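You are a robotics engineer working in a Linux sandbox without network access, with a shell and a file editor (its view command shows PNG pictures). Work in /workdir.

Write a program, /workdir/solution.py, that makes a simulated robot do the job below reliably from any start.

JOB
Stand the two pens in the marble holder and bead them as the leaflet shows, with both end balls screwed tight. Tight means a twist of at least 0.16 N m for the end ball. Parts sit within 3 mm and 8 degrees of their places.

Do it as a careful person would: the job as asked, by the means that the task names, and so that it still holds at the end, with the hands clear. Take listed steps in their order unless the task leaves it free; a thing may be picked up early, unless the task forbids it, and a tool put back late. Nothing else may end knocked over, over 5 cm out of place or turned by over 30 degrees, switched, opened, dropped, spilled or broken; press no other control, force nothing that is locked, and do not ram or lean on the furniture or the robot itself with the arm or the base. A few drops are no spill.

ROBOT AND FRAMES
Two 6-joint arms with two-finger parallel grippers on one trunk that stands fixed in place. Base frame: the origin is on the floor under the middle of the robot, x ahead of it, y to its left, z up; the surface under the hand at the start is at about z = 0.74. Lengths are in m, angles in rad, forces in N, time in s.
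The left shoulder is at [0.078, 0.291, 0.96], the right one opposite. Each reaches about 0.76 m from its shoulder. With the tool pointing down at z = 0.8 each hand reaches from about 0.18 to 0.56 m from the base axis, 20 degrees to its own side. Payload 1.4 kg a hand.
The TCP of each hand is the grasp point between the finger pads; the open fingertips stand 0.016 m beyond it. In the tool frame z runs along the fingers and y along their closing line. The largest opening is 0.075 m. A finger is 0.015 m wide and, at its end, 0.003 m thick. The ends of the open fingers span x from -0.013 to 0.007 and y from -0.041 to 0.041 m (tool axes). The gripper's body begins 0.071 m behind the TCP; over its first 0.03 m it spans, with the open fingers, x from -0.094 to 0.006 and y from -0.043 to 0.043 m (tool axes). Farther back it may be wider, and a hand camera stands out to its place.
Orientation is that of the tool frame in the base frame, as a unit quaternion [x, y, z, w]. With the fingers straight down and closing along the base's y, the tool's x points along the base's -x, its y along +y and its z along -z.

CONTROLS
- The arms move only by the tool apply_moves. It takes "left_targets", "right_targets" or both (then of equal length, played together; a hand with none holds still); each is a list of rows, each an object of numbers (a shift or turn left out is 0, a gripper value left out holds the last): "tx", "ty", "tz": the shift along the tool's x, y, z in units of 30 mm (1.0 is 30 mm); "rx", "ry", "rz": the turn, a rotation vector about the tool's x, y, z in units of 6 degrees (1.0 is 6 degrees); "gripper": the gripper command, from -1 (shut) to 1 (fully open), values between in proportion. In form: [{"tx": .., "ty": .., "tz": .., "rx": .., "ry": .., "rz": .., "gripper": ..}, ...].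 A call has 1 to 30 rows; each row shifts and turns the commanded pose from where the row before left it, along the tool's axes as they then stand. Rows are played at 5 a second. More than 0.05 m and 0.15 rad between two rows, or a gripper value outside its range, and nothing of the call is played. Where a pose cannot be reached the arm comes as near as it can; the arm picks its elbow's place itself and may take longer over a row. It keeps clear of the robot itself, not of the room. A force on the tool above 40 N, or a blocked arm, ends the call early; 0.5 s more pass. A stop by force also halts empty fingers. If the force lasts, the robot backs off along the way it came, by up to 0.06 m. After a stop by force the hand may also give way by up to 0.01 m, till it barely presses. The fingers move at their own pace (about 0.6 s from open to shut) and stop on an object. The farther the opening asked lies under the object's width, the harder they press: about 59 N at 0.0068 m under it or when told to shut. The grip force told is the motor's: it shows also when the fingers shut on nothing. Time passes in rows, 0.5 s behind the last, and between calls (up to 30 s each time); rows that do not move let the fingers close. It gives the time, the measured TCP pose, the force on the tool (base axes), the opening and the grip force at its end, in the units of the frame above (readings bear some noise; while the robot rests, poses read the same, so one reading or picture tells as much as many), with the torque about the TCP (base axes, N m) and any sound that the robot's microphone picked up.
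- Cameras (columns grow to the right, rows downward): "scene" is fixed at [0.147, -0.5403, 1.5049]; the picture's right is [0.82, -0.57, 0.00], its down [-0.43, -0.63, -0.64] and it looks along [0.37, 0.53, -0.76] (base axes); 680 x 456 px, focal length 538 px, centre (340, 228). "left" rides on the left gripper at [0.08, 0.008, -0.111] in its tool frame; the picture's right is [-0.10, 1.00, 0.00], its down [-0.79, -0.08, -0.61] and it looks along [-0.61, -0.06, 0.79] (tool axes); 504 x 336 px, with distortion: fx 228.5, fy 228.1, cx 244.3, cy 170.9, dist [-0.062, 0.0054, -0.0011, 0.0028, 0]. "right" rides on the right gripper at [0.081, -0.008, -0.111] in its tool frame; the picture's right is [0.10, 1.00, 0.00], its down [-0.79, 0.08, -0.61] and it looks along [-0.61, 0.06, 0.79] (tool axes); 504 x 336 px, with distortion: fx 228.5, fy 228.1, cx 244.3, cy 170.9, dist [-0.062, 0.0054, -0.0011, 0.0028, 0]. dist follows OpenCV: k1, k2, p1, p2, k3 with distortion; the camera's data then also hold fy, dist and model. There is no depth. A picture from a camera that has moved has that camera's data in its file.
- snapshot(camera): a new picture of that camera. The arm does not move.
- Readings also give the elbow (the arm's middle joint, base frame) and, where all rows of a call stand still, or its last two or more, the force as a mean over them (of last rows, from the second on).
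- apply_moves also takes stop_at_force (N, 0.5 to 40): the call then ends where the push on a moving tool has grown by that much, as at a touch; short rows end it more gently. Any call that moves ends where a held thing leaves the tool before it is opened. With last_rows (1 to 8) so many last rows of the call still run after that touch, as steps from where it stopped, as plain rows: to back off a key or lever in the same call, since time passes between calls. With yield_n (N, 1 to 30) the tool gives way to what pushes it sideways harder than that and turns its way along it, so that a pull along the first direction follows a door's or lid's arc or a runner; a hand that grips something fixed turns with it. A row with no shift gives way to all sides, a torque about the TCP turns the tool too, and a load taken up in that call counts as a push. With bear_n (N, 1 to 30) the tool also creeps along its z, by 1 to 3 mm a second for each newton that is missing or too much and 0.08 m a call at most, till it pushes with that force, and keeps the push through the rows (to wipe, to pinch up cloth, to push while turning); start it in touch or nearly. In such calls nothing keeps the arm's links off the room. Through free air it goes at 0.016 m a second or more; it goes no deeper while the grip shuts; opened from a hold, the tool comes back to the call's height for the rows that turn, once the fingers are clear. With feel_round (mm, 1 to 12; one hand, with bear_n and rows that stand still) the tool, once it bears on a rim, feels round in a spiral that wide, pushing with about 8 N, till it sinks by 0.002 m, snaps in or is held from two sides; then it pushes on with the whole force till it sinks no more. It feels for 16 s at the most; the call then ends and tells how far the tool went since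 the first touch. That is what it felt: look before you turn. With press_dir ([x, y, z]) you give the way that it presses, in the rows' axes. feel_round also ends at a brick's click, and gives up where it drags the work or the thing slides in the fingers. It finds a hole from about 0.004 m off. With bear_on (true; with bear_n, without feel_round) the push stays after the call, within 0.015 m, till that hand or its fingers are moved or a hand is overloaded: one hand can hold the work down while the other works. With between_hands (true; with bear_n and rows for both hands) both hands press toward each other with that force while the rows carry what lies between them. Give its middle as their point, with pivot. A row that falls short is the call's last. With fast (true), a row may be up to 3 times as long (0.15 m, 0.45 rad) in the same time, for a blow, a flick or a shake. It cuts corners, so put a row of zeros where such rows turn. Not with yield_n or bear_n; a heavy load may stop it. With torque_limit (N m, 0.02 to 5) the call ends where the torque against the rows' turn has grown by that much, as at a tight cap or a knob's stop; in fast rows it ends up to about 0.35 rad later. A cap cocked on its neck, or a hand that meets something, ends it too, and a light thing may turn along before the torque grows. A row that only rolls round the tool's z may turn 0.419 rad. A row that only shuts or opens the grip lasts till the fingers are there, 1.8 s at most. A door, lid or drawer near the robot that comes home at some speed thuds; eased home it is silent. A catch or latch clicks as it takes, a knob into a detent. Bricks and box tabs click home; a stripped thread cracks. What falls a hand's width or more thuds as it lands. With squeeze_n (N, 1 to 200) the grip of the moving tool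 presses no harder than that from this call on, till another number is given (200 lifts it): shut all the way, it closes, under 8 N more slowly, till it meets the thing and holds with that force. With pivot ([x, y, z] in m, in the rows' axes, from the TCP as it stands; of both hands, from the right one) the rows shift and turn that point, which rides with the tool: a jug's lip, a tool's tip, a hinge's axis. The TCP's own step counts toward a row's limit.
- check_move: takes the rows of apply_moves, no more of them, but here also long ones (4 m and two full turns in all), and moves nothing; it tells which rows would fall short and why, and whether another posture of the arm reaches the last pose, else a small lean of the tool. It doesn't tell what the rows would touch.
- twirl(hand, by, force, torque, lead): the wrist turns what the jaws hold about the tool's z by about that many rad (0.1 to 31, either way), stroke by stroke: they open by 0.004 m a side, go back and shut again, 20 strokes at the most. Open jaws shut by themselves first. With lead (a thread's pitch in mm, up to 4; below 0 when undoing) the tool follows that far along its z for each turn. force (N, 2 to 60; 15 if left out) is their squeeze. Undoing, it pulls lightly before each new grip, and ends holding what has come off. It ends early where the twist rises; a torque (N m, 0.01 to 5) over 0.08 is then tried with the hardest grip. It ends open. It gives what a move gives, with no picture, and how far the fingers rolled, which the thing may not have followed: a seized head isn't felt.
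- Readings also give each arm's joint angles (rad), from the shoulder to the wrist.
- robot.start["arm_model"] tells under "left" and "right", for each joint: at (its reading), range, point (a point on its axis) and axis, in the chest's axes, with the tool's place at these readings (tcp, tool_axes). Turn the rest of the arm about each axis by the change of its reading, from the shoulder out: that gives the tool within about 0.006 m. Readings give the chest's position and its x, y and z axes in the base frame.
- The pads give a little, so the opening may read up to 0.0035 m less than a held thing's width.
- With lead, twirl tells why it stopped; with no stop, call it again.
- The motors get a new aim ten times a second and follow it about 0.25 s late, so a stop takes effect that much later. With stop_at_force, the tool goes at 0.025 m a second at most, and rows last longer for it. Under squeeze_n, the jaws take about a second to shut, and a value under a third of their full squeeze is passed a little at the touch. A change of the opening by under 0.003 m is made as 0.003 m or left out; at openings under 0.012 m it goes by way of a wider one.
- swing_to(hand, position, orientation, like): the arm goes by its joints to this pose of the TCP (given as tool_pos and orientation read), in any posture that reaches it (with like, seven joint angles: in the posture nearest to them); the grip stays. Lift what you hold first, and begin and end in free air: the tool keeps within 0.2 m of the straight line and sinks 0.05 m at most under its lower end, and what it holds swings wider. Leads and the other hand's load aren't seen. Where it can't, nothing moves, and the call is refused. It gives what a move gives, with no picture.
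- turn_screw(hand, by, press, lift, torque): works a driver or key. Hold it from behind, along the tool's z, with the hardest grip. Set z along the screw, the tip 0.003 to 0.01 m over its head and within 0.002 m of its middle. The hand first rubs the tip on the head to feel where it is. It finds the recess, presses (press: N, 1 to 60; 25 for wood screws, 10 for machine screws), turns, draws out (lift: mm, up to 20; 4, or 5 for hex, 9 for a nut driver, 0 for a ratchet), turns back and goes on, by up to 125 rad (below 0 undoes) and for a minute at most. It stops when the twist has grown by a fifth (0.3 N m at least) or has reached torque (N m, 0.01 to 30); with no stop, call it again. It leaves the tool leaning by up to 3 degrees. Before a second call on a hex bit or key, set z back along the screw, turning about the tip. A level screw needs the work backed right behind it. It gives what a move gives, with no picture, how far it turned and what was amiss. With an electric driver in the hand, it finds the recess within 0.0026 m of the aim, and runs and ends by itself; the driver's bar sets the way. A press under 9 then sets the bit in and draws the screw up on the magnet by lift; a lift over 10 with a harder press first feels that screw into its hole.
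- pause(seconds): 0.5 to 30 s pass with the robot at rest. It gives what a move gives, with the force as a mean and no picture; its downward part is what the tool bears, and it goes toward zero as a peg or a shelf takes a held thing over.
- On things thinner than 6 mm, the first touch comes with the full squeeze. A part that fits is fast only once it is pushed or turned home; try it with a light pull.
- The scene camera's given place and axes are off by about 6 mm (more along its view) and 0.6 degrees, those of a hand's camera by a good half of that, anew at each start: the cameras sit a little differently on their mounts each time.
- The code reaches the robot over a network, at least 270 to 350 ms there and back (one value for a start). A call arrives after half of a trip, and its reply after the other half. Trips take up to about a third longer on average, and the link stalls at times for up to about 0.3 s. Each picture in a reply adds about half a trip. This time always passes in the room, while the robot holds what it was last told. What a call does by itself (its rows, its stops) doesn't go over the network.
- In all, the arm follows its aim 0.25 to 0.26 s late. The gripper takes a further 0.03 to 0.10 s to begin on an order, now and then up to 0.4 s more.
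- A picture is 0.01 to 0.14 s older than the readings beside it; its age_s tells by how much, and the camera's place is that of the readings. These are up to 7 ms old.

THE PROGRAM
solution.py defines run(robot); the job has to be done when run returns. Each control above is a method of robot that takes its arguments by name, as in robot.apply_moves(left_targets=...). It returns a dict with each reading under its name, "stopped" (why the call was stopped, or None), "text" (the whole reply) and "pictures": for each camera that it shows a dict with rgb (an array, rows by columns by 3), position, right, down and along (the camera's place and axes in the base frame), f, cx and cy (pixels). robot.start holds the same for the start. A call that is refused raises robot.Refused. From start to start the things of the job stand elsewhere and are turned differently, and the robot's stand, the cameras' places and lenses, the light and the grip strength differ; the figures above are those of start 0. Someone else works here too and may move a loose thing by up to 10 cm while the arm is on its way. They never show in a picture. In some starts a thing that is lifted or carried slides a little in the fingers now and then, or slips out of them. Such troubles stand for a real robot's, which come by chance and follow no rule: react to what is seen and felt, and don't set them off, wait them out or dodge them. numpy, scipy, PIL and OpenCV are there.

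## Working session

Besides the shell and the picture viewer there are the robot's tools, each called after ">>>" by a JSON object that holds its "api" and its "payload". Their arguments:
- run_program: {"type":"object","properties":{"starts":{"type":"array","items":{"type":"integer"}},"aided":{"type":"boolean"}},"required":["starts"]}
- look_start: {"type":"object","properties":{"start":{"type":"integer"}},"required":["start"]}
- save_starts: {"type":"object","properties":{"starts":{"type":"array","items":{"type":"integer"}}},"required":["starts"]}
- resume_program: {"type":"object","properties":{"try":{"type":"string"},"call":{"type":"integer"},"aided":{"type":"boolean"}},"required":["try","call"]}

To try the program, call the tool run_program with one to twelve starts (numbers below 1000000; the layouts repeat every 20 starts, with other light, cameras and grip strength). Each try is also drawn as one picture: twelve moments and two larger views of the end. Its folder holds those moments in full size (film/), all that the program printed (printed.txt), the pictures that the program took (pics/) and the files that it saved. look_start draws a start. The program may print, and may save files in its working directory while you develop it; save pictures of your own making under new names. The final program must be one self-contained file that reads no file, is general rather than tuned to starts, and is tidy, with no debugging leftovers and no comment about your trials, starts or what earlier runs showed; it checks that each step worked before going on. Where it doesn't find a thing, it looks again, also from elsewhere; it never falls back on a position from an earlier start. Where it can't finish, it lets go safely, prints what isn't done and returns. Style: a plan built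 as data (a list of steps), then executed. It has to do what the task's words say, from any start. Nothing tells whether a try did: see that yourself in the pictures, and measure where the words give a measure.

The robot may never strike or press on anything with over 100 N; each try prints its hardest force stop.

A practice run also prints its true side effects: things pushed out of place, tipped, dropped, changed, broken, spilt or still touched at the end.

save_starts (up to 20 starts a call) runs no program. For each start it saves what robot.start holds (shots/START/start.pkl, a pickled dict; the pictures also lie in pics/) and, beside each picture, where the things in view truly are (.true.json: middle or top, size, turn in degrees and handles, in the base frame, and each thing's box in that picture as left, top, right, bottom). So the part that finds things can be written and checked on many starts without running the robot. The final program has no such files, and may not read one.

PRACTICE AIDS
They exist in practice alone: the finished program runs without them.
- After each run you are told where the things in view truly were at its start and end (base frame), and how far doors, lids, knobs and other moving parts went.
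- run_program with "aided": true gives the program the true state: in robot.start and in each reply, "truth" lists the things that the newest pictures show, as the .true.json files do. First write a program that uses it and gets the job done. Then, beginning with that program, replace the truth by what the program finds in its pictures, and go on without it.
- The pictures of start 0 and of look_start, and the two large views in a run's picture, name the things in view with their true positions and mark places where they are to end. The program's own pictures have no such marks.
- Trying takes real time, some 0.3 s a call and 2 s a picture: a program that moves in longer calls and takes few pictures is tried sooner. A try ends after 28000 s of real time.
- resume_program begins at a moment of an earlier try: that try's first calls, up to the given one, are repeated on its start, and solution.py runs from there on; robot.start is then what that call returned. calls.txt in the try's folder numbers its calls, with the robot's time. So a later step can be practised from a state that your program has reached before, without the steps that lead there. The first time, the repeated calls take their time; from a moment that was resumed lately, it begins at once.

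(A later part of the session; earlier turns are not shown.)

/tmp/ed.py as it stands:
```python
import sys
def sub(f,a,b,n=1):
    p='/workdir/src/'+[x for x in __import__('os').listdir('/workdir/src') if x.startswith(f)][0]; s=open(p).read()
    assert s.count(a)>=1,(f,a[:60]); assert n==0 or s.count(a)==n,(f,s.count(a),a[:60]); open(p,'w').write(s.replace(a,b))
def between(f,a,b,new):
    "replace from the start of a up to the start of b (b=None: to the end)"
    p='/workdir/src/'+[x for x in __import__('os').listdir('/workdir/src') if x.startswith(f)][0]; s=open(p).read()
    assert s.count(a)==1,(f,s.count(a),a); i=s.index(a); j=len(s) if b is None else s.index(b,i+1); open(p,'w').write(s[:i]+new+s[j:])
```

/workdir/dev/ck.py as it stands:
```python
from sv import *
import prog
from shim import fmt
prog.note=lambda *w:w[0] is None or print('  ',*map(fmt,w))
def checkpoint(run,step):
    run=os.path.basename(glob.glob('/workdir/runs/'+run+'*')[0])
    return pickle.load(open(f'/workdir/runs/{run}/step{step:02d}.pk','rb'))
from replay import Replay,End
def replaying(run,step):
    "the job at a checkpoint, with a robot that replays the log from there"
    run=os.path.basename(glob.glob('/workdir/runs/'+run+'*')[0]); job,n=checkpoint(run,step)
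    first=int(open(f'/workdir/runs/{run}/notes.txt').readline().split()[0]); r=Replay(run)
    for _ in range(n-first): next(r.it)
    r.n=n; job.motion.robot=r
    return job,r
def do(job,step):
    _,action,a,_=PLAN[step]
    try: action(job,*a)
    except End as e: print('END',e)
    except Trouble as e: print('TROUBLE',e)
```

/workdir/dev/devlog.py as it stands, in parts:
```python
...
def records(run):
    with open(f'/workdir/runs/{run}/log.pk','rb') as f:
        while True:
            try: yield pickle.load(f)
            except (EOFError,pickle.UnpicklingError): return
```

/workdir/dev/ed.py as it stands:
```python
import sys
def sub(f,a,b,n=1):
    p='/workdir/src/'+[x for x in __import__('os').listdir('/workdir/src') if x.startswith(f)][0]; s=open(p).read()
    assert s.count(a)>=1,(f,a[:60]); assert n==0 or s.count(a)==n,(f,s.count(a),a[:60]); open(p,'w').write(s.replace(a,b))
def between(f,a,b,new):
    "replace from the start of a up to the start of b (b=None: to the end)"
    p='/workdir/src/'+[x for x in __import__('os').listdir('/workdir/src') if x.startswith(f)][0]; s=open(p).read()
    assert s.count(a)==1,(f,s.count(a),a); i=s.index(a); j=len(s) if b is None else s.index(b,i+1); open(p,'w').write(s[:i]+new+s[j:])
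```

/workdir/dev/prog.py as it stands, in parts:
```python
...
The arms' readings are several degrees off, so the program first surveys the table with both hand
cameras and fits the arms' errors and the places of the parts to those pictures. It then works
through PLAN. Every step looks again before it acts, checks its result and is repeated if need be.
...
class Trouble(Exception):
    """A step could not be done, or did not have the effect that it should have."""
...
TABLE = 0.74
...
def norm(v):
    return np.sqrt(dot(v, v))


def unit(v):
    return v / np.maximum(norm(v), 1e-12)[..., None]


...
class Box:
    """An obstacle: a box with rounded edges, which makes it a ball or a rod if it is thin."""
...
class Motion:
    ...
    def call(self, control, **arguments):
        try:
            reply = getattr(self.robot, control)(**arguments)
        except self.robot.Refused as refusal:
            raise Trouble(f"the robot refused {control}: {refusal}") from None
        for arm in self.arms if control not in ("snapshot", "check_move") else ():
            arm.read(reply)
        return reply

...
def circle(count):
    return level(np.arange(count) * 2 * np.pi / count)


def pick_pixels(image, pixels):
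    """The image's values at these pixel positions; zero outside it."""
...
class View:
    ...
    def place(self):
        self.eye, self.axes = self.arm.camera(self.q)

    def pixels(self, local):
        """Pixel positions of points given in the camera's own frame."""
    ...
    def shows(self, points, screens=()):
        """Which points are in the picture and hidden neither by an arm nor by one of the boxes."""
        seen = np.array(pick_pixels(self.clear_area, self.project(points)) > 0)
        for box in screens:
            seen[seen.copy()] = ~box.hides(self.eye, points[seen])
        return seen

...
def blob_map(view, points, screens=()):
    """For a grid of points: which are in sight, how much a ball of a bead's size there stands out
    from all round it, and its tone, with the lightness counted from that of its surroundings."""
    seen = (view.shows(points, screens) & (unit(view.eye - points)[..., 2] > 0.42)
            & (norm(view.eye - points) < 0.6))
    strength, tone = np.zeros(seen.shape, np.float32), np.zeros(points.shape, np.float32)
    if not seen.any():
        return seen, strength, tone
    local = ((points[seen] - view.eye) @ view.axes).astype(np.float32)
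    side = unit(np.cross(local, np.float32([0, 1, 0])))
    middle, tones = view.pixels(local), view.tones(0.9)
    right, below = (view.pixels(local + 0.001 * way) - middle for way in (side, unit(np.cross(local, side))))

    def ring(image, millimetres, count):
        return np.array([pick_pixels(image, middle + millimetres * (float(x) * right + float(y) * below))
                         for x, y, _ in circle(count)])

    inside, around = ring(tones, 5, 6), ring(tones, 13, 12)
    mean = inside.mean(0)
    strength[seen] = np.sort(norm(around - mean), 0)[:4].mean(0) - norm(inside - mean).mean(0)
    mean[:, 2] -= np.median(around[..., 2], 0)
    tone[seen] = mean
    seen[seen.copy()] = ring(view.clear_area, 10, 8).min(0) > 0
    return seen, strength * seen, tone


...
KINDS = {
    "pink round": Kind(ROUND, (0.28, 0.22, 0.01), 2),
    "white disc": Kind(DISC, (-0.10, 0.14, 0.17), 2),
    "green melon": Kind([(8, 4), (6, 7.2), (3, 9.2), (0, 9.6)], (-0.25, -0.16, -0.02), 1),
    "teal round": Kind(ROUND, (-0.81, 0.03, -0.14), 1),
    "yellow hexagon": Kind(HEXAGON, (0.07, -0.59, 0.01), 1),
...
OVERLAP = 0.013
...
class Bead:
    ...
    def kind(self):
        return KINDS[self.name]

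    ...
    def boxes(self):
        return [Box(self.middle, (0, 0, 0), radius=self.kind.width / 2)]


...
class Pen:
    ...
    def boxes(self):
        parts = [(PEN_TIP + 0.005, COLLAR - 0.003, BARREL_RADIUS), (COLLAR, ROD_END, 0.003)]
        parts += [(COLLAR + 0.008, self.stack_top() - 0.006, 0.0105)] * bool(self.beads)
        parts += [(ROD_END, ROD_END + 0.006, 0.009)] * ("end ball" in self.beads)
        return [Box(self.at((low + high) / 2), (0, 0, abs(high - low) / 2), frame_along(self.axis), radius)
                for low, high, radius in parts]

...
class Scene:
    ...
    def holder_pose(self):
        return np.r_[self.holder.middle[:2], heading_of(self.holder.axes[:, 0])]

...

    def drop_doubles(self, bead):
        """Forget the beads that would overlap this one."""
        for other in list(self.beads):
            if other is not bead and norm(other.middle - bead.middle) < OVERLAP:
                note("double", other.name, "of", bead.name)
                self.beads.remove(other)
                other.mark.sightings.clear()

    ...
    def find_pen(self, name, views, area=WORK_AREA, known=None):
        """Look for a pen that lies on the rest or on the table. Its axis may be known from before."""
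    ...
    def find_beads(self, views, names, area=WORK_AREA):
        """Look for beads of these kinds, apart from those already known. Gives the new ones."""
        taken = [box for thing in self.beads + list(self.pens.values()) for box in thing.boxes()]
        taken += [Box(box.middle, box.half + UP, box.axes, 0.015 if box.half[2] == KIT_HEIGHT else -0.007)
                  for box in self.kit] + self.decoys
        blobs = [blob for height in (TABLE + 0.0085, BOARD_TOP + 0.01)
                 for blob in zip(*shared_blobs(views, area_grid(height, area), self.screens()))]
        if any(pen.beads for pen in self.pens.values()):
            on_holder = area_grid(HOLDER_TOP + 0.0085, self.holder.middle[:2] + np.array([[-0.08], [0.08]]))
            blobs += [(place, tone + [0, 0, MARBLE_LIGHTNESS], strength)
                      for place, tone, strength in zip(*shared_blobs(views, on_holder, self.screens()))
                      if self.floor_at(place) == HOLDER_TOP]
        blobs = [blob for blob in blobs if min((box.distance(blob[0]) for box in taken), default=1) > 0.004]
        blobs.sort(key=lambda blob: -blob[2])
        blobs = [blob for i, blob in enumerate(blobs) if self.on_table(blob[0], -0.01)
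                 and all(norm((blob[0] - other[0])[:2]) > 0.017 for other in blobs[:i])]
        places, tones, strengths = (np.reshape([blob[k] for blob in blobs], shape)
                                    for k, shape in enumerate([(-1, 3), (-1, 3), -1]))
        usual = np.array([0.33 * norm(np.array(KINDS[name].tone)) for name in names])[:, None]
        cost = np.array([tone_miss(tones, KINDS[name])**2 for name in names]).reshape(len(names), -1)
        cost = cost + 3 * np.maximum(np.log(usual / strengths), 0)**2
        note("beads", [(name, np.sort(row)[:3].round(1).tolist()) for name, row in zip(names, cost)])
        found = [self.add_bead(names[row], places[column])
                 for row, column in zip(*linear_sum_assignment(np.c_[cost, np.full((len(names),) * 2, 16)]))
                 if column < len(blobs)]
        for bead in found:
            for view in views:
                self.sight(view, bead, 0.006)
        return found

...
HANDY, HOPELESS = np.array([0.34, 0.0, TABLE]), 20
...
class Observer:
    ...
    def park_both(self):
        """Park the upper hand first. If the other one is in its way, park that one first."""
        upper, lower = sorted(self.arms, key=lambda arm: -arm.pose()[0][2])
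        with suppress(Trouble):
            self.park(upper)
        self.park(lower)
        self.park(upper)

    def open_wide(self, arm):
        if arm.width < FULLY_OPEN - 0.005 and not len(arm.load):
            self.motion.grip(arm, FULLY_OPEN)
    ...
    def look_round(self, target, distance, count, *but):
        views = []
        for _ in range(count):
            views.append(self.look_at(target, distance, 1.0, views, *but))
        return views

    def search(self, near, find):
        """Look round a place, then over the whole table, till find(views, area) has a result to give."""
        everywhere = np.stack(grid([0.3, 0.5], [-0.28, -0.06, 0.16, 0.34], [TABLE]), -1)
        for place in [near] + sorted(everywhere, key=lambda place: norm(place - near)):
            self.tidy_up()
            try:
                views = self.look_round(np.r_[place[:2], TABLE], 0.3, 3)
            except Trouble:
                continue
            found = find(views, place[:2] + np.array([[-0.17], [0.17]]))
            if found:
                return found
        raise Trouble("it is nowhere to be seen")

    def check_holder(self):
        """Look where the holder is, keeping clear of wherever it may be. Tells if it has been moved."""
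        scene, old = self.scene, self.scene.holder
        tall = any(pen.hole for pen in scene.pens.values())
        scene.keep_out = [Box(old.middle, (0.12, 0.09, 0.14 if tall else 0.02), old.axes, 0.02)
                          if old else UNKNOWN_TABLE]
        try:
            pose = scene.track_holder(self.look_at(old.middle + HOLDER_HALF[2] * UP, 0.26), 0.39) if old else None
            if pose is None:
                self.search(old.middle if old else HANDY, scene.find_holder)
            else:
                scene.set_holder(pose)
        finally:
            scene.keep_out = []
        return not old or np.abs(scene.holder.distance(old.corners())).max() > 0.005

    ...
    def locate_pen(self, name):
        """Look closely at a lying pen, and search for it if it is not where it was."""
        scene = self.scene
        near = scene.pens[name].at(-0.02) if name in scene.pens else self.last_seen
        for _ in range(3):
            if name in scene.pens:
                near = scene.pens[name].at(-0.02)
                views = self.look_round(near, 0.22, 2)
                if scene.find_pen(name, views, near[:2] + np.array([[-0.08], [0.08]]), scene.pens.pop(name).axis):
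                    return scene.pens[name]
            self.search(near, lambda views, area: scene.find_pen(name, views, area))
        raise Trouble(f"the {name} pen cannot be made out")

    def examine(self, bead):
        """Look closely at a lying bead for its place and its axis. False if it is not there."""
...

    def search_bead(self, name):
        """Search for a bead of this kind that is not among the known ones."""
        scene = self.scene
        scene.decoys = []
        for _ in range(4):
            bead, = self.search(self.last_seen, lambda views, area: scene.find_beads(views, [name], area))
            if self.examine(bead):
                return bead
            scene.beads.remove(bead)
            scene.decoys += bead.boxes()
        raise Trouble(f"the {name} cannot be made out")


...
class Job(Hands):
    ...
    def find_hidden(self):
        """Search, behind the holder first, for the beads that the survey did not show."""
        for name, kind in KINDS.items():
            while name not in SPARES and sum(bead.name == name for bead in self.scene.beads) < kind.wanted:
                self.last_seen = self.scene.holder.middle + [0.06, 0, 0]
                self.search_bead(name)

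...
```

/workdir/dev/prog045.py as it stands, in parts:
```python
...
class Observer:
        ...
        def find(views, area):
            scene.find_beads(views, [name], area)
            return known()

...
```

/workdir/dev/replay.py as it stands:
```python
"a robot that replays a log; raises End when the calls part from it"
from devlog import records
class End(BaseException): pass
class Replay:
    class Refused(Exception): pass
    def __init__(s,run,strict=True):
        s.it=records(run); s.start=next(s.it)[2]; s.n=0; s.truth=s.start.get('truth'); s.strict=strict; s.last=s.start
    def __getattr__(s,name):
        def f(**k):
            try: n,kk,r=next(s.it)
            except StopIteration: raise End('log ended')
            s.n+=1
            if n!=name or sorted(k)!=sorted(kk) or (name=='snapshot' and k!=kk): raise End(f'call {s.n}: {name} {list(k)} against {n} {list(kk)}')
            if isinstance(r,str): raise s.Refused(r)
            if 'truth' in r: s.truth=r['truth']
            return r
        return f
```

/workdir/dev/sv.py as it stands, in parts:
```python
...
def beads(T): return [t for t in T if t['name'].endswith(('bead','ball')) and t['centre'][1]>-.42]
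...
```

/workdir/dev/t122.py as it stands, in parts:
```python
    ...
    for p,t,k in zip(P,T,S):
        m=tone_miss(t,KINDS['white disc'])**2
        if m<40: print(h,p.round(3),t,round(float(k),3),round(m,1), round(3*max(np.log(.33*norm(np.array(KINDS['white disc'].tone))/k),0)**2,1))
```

```bash
cd /workdir/dev; cat > t125.py <<'E'
from ck import *
import sys
prog.note=lambda *w:None
def blob2(view, points, screens, mode):
    seen = (view.shows(points, screens) & (unit(view.eye - points)[..., 2] > 0.42) & (norm(view.eye - points) < 0.6))
    strength, tone = np.zeros(seen.shape, np.float32), np.zeros(points.shape, np.float32)
    if not seen.any(): return seen, strength, tone
    local = ((points[seen] - view.eye) @ view.axes).astype(np.float32)
    side = unit(np.cross(local, np.float32([0, 1, 0])))
    middle, tones = view.pixels(local), view.tones(0.9)
    right, below = (view.pixels(local + 0.001 * way) - middle for way in (side, unit(np.cross(local, side))))
    def ring(image, mm, count):
        return np.array([pick_pixels(image, middle + mm * (float(x) * right + float(y) * below)) for x, y, _ in circle(count)])
    inside, around = ring(tones, 5, 6), ring(tones, 13, 12)
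    mean = inside.mean(0)
    s = np.sort(norm(around - mean), 0)[:4].mean(0) - norm(inside - mean).mean(0)
    if mode==1: s=np.maximum(s,np.median(inside[...,2],0)-np.sort(around[...,2],0)[-4:].mean(0))
    if mode==2: s=np.maximum(s,mean[...,2]-np.sort(around[...,2],0)[-4:].mean(0))
    strength[seen]=s
    mean[:, 2] -= np.median(around[..., 2], 0)
    tone[seen] = mean
    seen[seen.copy()] = ring(view.clear_area, 10, 8).min(0) > 0
    return seen, strength * seen, tone
names=[name for name, kind in KINDS.items() for _ in range(kind.wanted)]
runs=[os.path.basename(os.path.dirname(f)) for f in sorted(glob.glob('/workdir/runs/0[56]*/step01.pk'))]
runs=runs[::-1][int(sys.argv[1])::2]
for run in runs:
    try: job,n=checkpoint(run,1)
    except Exception as e: print(run,'skip',repr(e)[:50]); continue
    V=job.calibration.views; pics=[]
    for i,(nm,k,r) in enumerate(records(run)):
        if nm=='snapshot': pics.append(r['pictures'][k['camera']]['rgb'])
        if len(pics)==len(V): break
    for v,p in zip(V,pics): v.rgb=np.ascontiguousarray(p,np.uint8)
    s=job.scene; old=list(s.beads); out=[]
    for mode in (0,1,2):
        prog.blob_map=lambda v,p,sc=(),mode=mode:blob2(v,p,sc,mode)
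        s.beads=[]; rec=[]
        prog.note=lambda *w:rec.append(w)
        s.sight=lambda *a:None
        new=s.find_beads(V,names)
        costs=dict(rec[0][1])['white disc']
        miss=[b.name for b in old if not any(b.name==c.name and norm((b.middle-c.middle)[:2])<.006 for c in new)]
        extra=[(c.name,c.middle[:2].round(3).tolist()) for c in new if not any(b.name==c.name and norm((b.middle-c.middle)[:2])<.006 for b in old)]
        out.append(f'{costs} {miss or ""} {extra or ""}')
    print(run,' | '.join(out),flush=True)
E
(timeout 560 python3 t125.py 0 > ../tmp/a.txt 2>&1 & timeout 560 python3 t125.py 1 > ../tmp/b.txt 2>&1; wait); cat ../tmp/a.txt ../tmp/b.txt
```

```text
063_start596 [0.6, 1.9, 21.4]   | [0.1, 0.7, 3.7]   | [0.3, 0.7, 21.4]  
063_start556 [0.5, 1.1, 9.2] ['green melon', 'end ball'] [('green melon', [0.622, 0.128]), ('end ball', [0.442, 0.334]), ('end ball', [0.426, 0.32])] | [0.4, 1.1, 3.5] ['green melon', 'end ball'] [('green melon', [0.622, 0.128]), ('end ball', [0.442, 0.334]), ('end ball', [0.426, 0.32])] | [0.6, 1.1, 3.7] ['green melon', 'end ball'] [('green melon', [0.622, 0.128]), ('end ball', [0.442, 0.334]), ('end ball', [0.426, 0.32])]
063_start514 [0.3, 0.7, 23.1]   | [0.2, 0.6, 23.1]   | [0.3, 0.6, 23.1]  
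063_start505 [0.3, 15.7, 23.8]  [('white disc', [0.556, -0.438])] | [0.4, 2.7, 4.8]  [('white disc', [0.504, 0.274])] | [0.2, 3.0, 7.9]  [('white disc', [0.504, 0.274])]
063_start501 [0.3, 0.6, 7.0]   | [0.3, 0.6, 6.2]   | [0.3, 0.7, 6.6]  
060_start536 [0.4, 1.1, 21.3] ['end ball'] [('end ball', [0.44, 0.33]), ('end ball', [0.426, 0.318])] | [0.3, 0.9, 3.0] ['end ball'] [('end ball', [0.44, 0.33]), ('end ball', [0.424, 0.318])] | [0.4, 1.0, 3.3] ['end ball'] [('end ball', [0.44, 0.33]), ('end ball', [0.426, 0.318])]
060_start496 [0.5, 0.8, 9.9]  [('end ball', [0.422, 0.318])] | [0.4, 0.5, 4.3]  [('end ball', [0.422, 0.318])] | [0.4, 0.6, 6.5]  
058_start259 [1.7, 2.2, 6.0]   | [1.6, 1.8, 5.7]   | [1.8, 2.2, 6.0]  
058_start255 [0.3, 0.4, 14.5]   | [0.3, 0.4, 14.2]   | [0.3, 0.4, 14.5]  
058_start252 [0.1, 0.4, 34.2]   | [0.1, 0.6, 8.1]   | [0.1, 0.4, 34.2]  
058_start248 [1.4, 1.6, 9.4]   | [1.1, 1.2, 4.6]   | [1.2, 1.5, 9.3]  
058_start243 [0.2, 1.0, 5.2]   | [0.1, 0.9, 5.2]   | [0.1, 1.0, 5.1]  
057_start229 [0.6, 1.2, 22.8]   | [0.7, 1.3, 9.2]   | [0.6, 1.3, 22.8]  
055_start229 [0.9, 1.9, 30.1]   | [1.0, 2.0, 30.1]   | [1.0, 2.0, 30.1]  
055_start222 [0.3, 0.9, 15.2]   | [0.3, 0.9, 15.2]   | [0.3, 0.9, 15.2]  
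055_start200 [0.3, 0.8, 14.4]   | [0.3, 0.9, 6.7]   | [0.3, 0.8, 14.4]  
055_start105 [0.9, 3.2, 9.2]   | [0.7, 1.8, 4.9]   | [0.6, 1.9, 8.8]  
051_start218 [0.6, 1.5, 40.0]   | [0.5, 1.3, 9.9]   | [0.4, 1.4, 40.0]  
051_start216 [0.3, 1.2, 1.3] ['black disc'] [('black disc', [0.616, 0.28])] | [0.4, 0.8, 1.3] ['black disc'] [('black disc', [0.616, 0.28])] | [0.6, 0.9, 1.3] ['black disc'] [('black disc', [0.616, 0.28])]
051_start208 [1.9, 2.8, 19.0]   | [1.3, 1.6, 4.6]   | [1.3, 1.9, 19.0]  
051_start205 [0.2, 2.3, 9.1]   | [0.2, 2.3, 3.3]   | [0.2, 2.2, 7.8]  
051_start201 [0.1, 0.3, 5.0]   | [0.0, 0.3, 4.5]   | [0.1, 0.3, 8.5]  
063_start576 [0.4, 1.3, 15.1] ['end ball', 'black disc'] [('end ball', [0.44, 0.332]), ('end ball', [0.422, 0.318]), ('black disc', [0.612, 0.276])] | [0.2, 0.9, 4.4] ['end ball', 'black disc'] [('end ball', [0.44, 0.332]), ('end ball', [0.424, 0.318]), ('black disc', [0.612, 0.276])] | [0.3, 1.1, 4.5] ['end ball', 'black disc'] [('end ball', [0.44, 0.332]), ('end ball', [0.424, 0.318]), ('black disc', [0.612, 0.276])]
063_start518 [0.1, 0.6, 18.7]   | [0.2, 0.8, 18.7]   | [0.2, 0.8, 18.7]  
063_start510 [0.9, 1.0, 38.3]   | [0.8, 1.2, 38.3]   | [0.8, 1.3, 38.3]  
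063_start502 [0.5, 0.9, 11.5]   | [0.6, 1.0, 11.5]   | [0.6, 1.0, 11.5]  
063_start500 [0.5, 0.9, 8.4]   | [0.6, 0.9, 7.9]   | [0.5, 0.8, 4.9]  
060_start516 [0.0, 1.2, 17.7]   | [0.0, 1.1, 4.7]  [('end ball', [0.424, 0.318])] | [0.0, 1.0, 11.8]  
060_start436 [1.1, 2.4, 10.7] ['end ball'] [('end ball', [0.44, 0.332]), ('end ball', [0.422, 0.318])] | [0.6, 2.3, 5.6] ['end ball'] [('end ball', [0.424, 0.318]), ('end ball', [0.44, 0.332])] | [1.0, 2.4, 6.3] ['end ball'] [('end ball', [0.44, 0.332]), ('end ball', [0.424, 0.318])]
058_start257 [0.1, 1.3, 5.0]   | [0.1, 1.3, 4.7]   | [0.1, 1.2, 4.3]  
058_start254 [0.1, 0.2, 10.5]   | [0.1, 0.2, 10.5]   | [0.2, 0.2, 10.5]  
058_start251 [0.2, 2.0, 35.0]   | [0.3, 1.7, 10.4]   | [0.2, 1.8, 8.6]  
058_start246 [0.7, 4.2, 22.6]   | [0.5, 2.7, 12.8]   | [0.6, 3.1, 22.6]  
058_start240 [0.9, 2.2, 28.5]   | [0.9, 2.0, 5.7]   | [0.9, 2.2, 28.5]  
055_start236 [1.4, 3.8, 9.3] ['end ball'] [('end ball', [0.442, 0.332]), ('end ball', [0.428, 0.32])] | [1.4, 1.5, 6.9] ['end ball'] [('end ball', [0.442, 0.332]), ('end ball', [0.428, 0.32])] | [1.3, 2.1, 9.3] ['end ball'] [('end ball', [0.442, 0.332]), ('end ball', [0.428, 0.32])]
055_start227 [0.0, 1.3, 15.8]   | [0.0, 0.8, 15.8]   | [0.0, 1.1, 15.8]  
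055_start219 [1.4, 1.6, 4.7]   | [1.2, 1.5, 4.7]   | [1.4, 1.6, 4.7]  
055_start165 [0.2, 1.0, 7.0]   | [0.2, 0.9, 4.1]   | [0.2, 0.8, 7.3]  
051_start219 [1.4, 1.4, 4.8]   | [1.3, 1.5, 4.8]   | [1.2, 1.4, 4.8]  
051_start217 [0.3, 2.8, 10.5]   | [0.3, 2.0, 5.1]   | [0.3, 2.3, 5.2]  
051_start210 [0.1, 1.3, 22.2]   | [0.1, 1.0, 9.9]   | [0.1, 1.1, 22.2]  
051_start206 [1.1, 1.8, 32.4]   | [0.6, 1.6, 4.9]   | [0.9, 1.4, 14.9]  
051_start202 [1.3, 1.5, 23.7]   | [1.4, 1.4, 23.7]   | [1.4, 1.5, 23.7]  
```

```bash
cd /workdir/dev; cat > e1.py <<'E'
from ed import *
sub('p2b','''    strength[seen] = np.sort(norm(around - mean), 0)[:4].mean(0) - norm(inside - mean).mean(0)
''','''    by_tone = np.sort(norm(around - mean), 0)[:4].mean(0) - norm(inside - mean).mean(0)
    by_lightness = mean[:, 2] - np.sort(around[..., 2], 0)[-4:].mean(0)
    strength[seen] = np.maximum(by_tone, by_lightness)
''')
sub('p4','''    def drop_doubles(self, bead):''','''    def count(self, name):
        return sum(bead.name == name for bead in self.beads)

    def drop_doubles(self, bead):''')
sub('p4','''                  for box in self.kit] + self.decoys
''','''                  for box in self.kit] + self.decoys
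        taken += [Box(bead.middle, (0, 0, 0.02), radius=OVERLAP) for bead in self.beads if bead.name in names]
''')
sub('p6','''            try:
                views = self.look_round(np.r_[place[:2], TABLE], 0.3, 3)
            except Trouble:
                continue
            found = find(views, place[:2] + np.array([[-0.17], [0.17]]))
            if found:
                return found
        raise Trouble("it is nowhere to be seen")
''','''            with suppress(Trouble):
                views = self.look_round(np.r_[place[:2], TABLE], 0.3, 3)
                found = find(views, place[:2] + np.array([[-0.17], [0.17]]))
                if found:
                    return found
        raise Trouble(f"the {what} is nowhere to be seen")
''')
sub('p6','def search(self, near, find):','def search(self, what, near, find):')
sub('p6','self.search(old.middle if old else HANDY, scene.find_holder)','self.search("holder", old.middle if old else HANDY, scene.find_holder)')
sub('p6','self.search(near, lambda views, area: scene.find_pen(name, views, area))','self.search(f"{name} pen", near, partial(scene.find_pen, name))')
between('p6','    def search_bead(self, name):',None,'''    def new_bead(self, name, views, area):
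        """A bead of this kind, other than the known ones, that the pictures show and a close look bears out."""
        scene, known = self.scene, self.scene.count(name)
        for _ in range(2):
            for bead in scene.find_beads(views, [name], area):
                scene.beads.remove(bead)
                scene.decoys += bead.boxes()
                scene.beads += [bead] * self.examine(bead)
                if scene.count(name) > known:
                    return bead
        return None

    def search_bead(self, name):
        self.scene.decoys = []
        return self.search(name, self.last_seen, partial(self.new_bead, name))
''')
sub('p8','sum(bead.name == name for bead in self.scene.beads) < kind.wanted','self.scene.count(name) < kind.wanted')
E
python3 e1.py; grep -n "self.search(" ../src/*.py; d=$(ls -d /workdir/runs/063_start596*); grep -n "PRINT\|hardship\|shift\|barred\|fetch\|STEP" $d/notes.txt | cut -c1-170 | head -90
```

```text
../src/p6_look.py:150:                self.search("holder", old.middle if old else HANDY, scene.find_holder)
../src/p6_look.py:183:            self.search(f"{name} pen", near, partial(scene.find_pen, name))
../src/p6_look.py:236:        return self.search(name, self.last_seen, partial(self.new_bead, name))
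2:0 0 STEP survey
13:44 74 STEP check_holder
16:46 108 STEP find_hidden
18:46 108 STEP bring_holder_in_reach
19:46 108 hardship 4.15
21:46 108 STEP clear_the_way
23:46 108 STEP stand gold 1
26:50 121 fetch 0.174 None
44:76 170 STEP stand purple -1
47:83 188 fetch 0.342 None
66:112 239 STEP thread gold pink round 0
68:117 251 fetch 0.0831 None
92:160 313 STEP thread gold white disc 1
94:167 332 fetch 0.0666 None
119:208 390 STEP thread gold green melon 2
121:214 408 fetch 0.113 None
151:260 464 STEP thread gold white disc 3
153:266 477 fetch 0.0703 None
183:309 535 STEP thread gold pink round 4
185:315 546 fetch 0.0883 None
220:368 609 STEP thread purple teal round 0
222:374 622 fetch 0.142 None
257:424 687 STEP thread purple yellow hexagon 1
259:433 708 fetch 0.138 None
316:502 788 STEP thread purple brown barrel 2
318:507 799 fetch 0.162 None
367:572 882 STEP thread purple orange hexagon 3
369:578 894 fetch 0.138 None
423:645 979 STEP thread gold end ball 5
428:681 1061 fetch None None
429:681 1061 PRINT Trouble: the end ball is out of reach.
430:681 1061 STEP thread gold end ball 5
432:685 1073 hardship 26
433:685 1073 shift None
434:685 1073 hardship 26
435:685 1073 shift None
437:695 1132 fetch None None
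438:695 1132 PRINT Trouble: the end ball is out of reach.
439:695 1132 STEP thread gold end ball 5
441:699 1144 hardship 26
442:699 1144 shift None
443:699 1144 hardship 26
444:699 1144 shift None
446:709 1204 fetch None None
447:709 1204 PRINT Trouble: the end ball is out of reach.
448:709 1204 STEP thread gold end ball 5
450:713 1215 hardship 9.16
452:724 1254 fetch None 20.6
455:746 1299 PRINT Trouble: the left hand does not hold the end ball.
456:746 1299 STEP thread gold end ball 5
459:752 1312 hardship 4.05
461:756 1320 fetch 0.13 None
485:797 1378 STEP tighten gold
538:1046 1901 STEP thread purple end ball 4
541:1062 1942 fetch None None
542:1062 1942 PRINT Trouble: the end ball is out of reach.
543:1062 1942 STEP thread purple end ball 4
545:1066 1956 hardship 26
546:1066 1956 shift None
547:1066 1956 hardship 26
548:1066 1956 shift None
552:1101 2074 fetch None None
553:1101 2074 PRINT Trouble: the end ball is out of reach.
554:1101 2074 STEP thread purple end ball 4
556:1105 2084 hardship 26
557:1105 2084 shift None
558:1105 2084 hardship 26
559:1105 2084 shift None
561:1113 2129 fetch None None
562:1113 2129 PRINT Trouble: the end ball is out of reach.
563:1113 2129 STEP thread purple end ball 4
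565:1117 2140 hardship 26
566:1117 2140 shift (array([-0.02391167, -0.01811717,  0.        ]), np.float64(10.036872562955354))
570:1139 2196 hardship 25.5
571:1139 2196 shift (array([-0.01750935,  0.02861948,  0.34555268]), np.float64(5.07111994325446))
576:1169 2281 fetch 0.185 None
597:1210 2339 STEP tighten purple
650:1495 2899 STEP inspect
654:1502 2911 PRINT Both pens stand beaded in the holder, with their end balls tight.
```

```bash
d=$(ls -d /workdir/runs/063_start596*); sed -n '11,22p;423,462p;538,576p' $d/notes.txt | cut -c1-260; cd /workdir/dev; cat > t126.py <<'E'
from ck import *
import sys
np.set_printoptions(precision=3)
for st in (2,16,18):
    job,n=checkpoint('063_start596',st)
    print(st,job.scene.holder_pose(),[(b.name,b.middle,len(b.mark.sightings)) for b in job.scene.beads if b.name=='end ball'])
seen={}
for n,k,r in records('063_start596'):
    if isinstance(r,dict):
        for t in r.get('truth',[]):
            if t['name']=='end ball' and t['centre'][2]<.77: seen.setdefault(tuple(np.round(t['centre'],3)),r.get('clock'))
print(seen)
E
python3 t126.py
```

```text
44 74 survey 0.268 14 [9, 7, 14, 10, 5, 9, 10, 12, 10, 8, 2, 7, 11, 6]
44 74 CHECKPOINT 1 cpu 32
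44 74 STEP check_holder
46 108 track [0.1 0.4 -4.6] 0.404
46 108 CHECKPOINT 2 cpu 32
46 108 STEP find_hidden
46 108 CHECKPOINT 3 cpu 32
46 108 STEP bring_holder_in_reach
46 108 hardship 4.15
46 108 CHECKPOINT 4 cpu 33
46 108 STEP clear_the_way
46 108 CHECKPOINT 5 cpu 39
645 979 STEP thread gold end ball 5
658 1009 beads [('end ball', [25.6, 59.0, 63.7])]
665 1024 beads [('end ball', [])]
672 1041 beads [('end ball', [12.1, 20.9, 28.3])]
681 1061 examined end ball [0.47 0.068 0.747] [-0.099 -0.991 -0.085] -0.0603 4
681 1061 fetch None None
681 1061 PRINT Trouble: the end ball is out of reach.
681 1061 STEP thread gold end ball 5
685 1073 track [-0.8 -0.8 -4.1] 0.444
685 1073 hardship 26
685 1073 shift None
685 1073 hardship 26
685 1073 shift None
695 1132 examined end ball [0.468 0.068 0.747] [-0.142 -0.958 -0.247] -0.0759 4
695 1132 fetch None None
695 1132 PRINT Trouble: the end ball is out of reach.
695 1132 STEP thread gold end ball 5
699 1144 track [0.8 0.3 1.6] 0.439
699 1144 hardship 26
699 1144 shift None
699 1144 hardship 26
699 1144 shift None
709 1204 examined end ball [0.469 0.068 0.747] [0.037 -0.921 -0.387] -0.0708 4
709 1204 fetch None None
709 1204 PRINT Trouble: the end ball is out of reach.
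709 1204 STEP thread gold end ball 5
713 1215 track [-0.9 -0 -1.9] 0.441
713 1215 hardship 9.16
724 1254 examined end ball [0.468 0.068 0.747] [0.06 -0.953 0.296] -0.0651 4
724 1254 fetch None 20.6
733 1279 stopped stopped in row 4 (left hand): the force on the tool changed by as much as was asked; the commanded pose now lies on the row's line, as far along as the tool got
745 1297 width 0
746 1299 PRINT Trouble: the left hand does not hold the end ball.
746 1299 STEP thread gold end ball 5
748 1302 stopped stopped in row 2 (left hand): the force on the tool changed by as much as was asked; the commanded pose now lies on the row's line, as far along as the tool got
752 1312 track [0.3 -0.4 5.3] 0.436
752 1312 hardship 4.05
756 1320 examined end ball [0.442 0.333 0.75] [0 0 1] 0.0384 2
756 1320 fetch 0.13 None
768 1340 picked end ball left [1 -0 8.4] 13.4
1046 1901 STEP thread purple end ball 4
1053 1913 beads [('end ball', [3.6, 38.1, 52.7])]
1062 1942 examined end ball [0.644 0.038 0.751] [0 0 1] 0.0558 3
1062 1942 fetch None None
1062 1942 PRINT Trouble: the end ball is out of reach.
1062 1942 STEP thread purple end ball 4
1066 1956 track [0.4 3 0.6] 0.446
1066 1956 hardship 26
1066 1956 shift None
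1066 1956 hardship 26
1066 1956 shift None
1078 2007 beads [('end ball', [1.0, 1.7, 19.0])]
1094 2055 beads [('end ball', [1.5, 13.5, 14.5])]
1101 2074 examined end ball [0.645 0.038 0.75] [0 0 1] 0.0309 3
1101 2074 fetch None None
1101 2074 PRINT Trouble: the end ball is out of reach.
1101 2074 STEP thread purple end ball 4
1105 2084 track [0.1 -1.5 0] 0.447
1105 2084 hardship 26
1105 2084 shift None
1105 2084 hardship 26
1105 2084 shift None
1113 2129 examined end ball [0.646 0.038 0.751] [0 0 1] 0.0405 3
1113 2129 fetch None None
1113 2129 PRINT Trouble: the end ball is out of reach.
1113 2129 STEP thread purple end ball 4
1117 2140 track [-0.3 -0.5 -3.5] 0.442
1117 2140 hardship 26
1117 2140 shift (array([-0.02391167, -0.01811717,  0.        ]), np.float64(10.036872562955354))
1122 2161 track [4.3 1.2 12.1] 0.364
1124 2164 track [4.7 -6.1 21.3] 0.349
1139 2196 track [4.6 5 -66.3] 0.447
1139 2196 hardship 25.5
1139 2196 shift (array([-0.01750935,  0.02861948,  0.34555268]), np.float64(5.07111994325446))
1144 2216 track [1.5 2.6 1] 0.338
1146 2219 track [1.3 4.8 -6.2] 0.394
1164 2266 track [1.2 -5.9 4.6] 0.494
1169 2281 examined end ball [0.647 0.037 0.75] [0 0 1] 0.0429 2
1169 2281 fetch 0.185 None
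2 [ 0.582  0.031 -1.598] [('end ball', array([0.443, 0.334, 0.75 ]), 8), ('end ball', array([ 0.389, -0.065,  0.751]), 2)]
16 [ 0.582  0.031 -1.598] [('end ball', array([0.442, 0.333, 0.75 ]), 12), ('end ball', array([ 0.389, -0.065,  0.751]), 5)]
18 [ 0.582  0.029 -1.602] []
{(np.float64(0.436), np.float64(0.329), np.float64(0.749)): 0.0, (np.float64(0.636), np.float64(0.032), np.float64(0.749)): 0.0, (np.float64(0.437), np.float64(0.329), np.float64(0.75)): 1335.7, (np.float64(0.436), np.float64(0.329), np.float64(0.763)): 1338.8, (np.float64(0.635), np.float64(0.031), np.float64(0.749)): 2305.3, (np.float64(0.634), np.float64(0.031), np.float64(0.76)): 2308.3}
```

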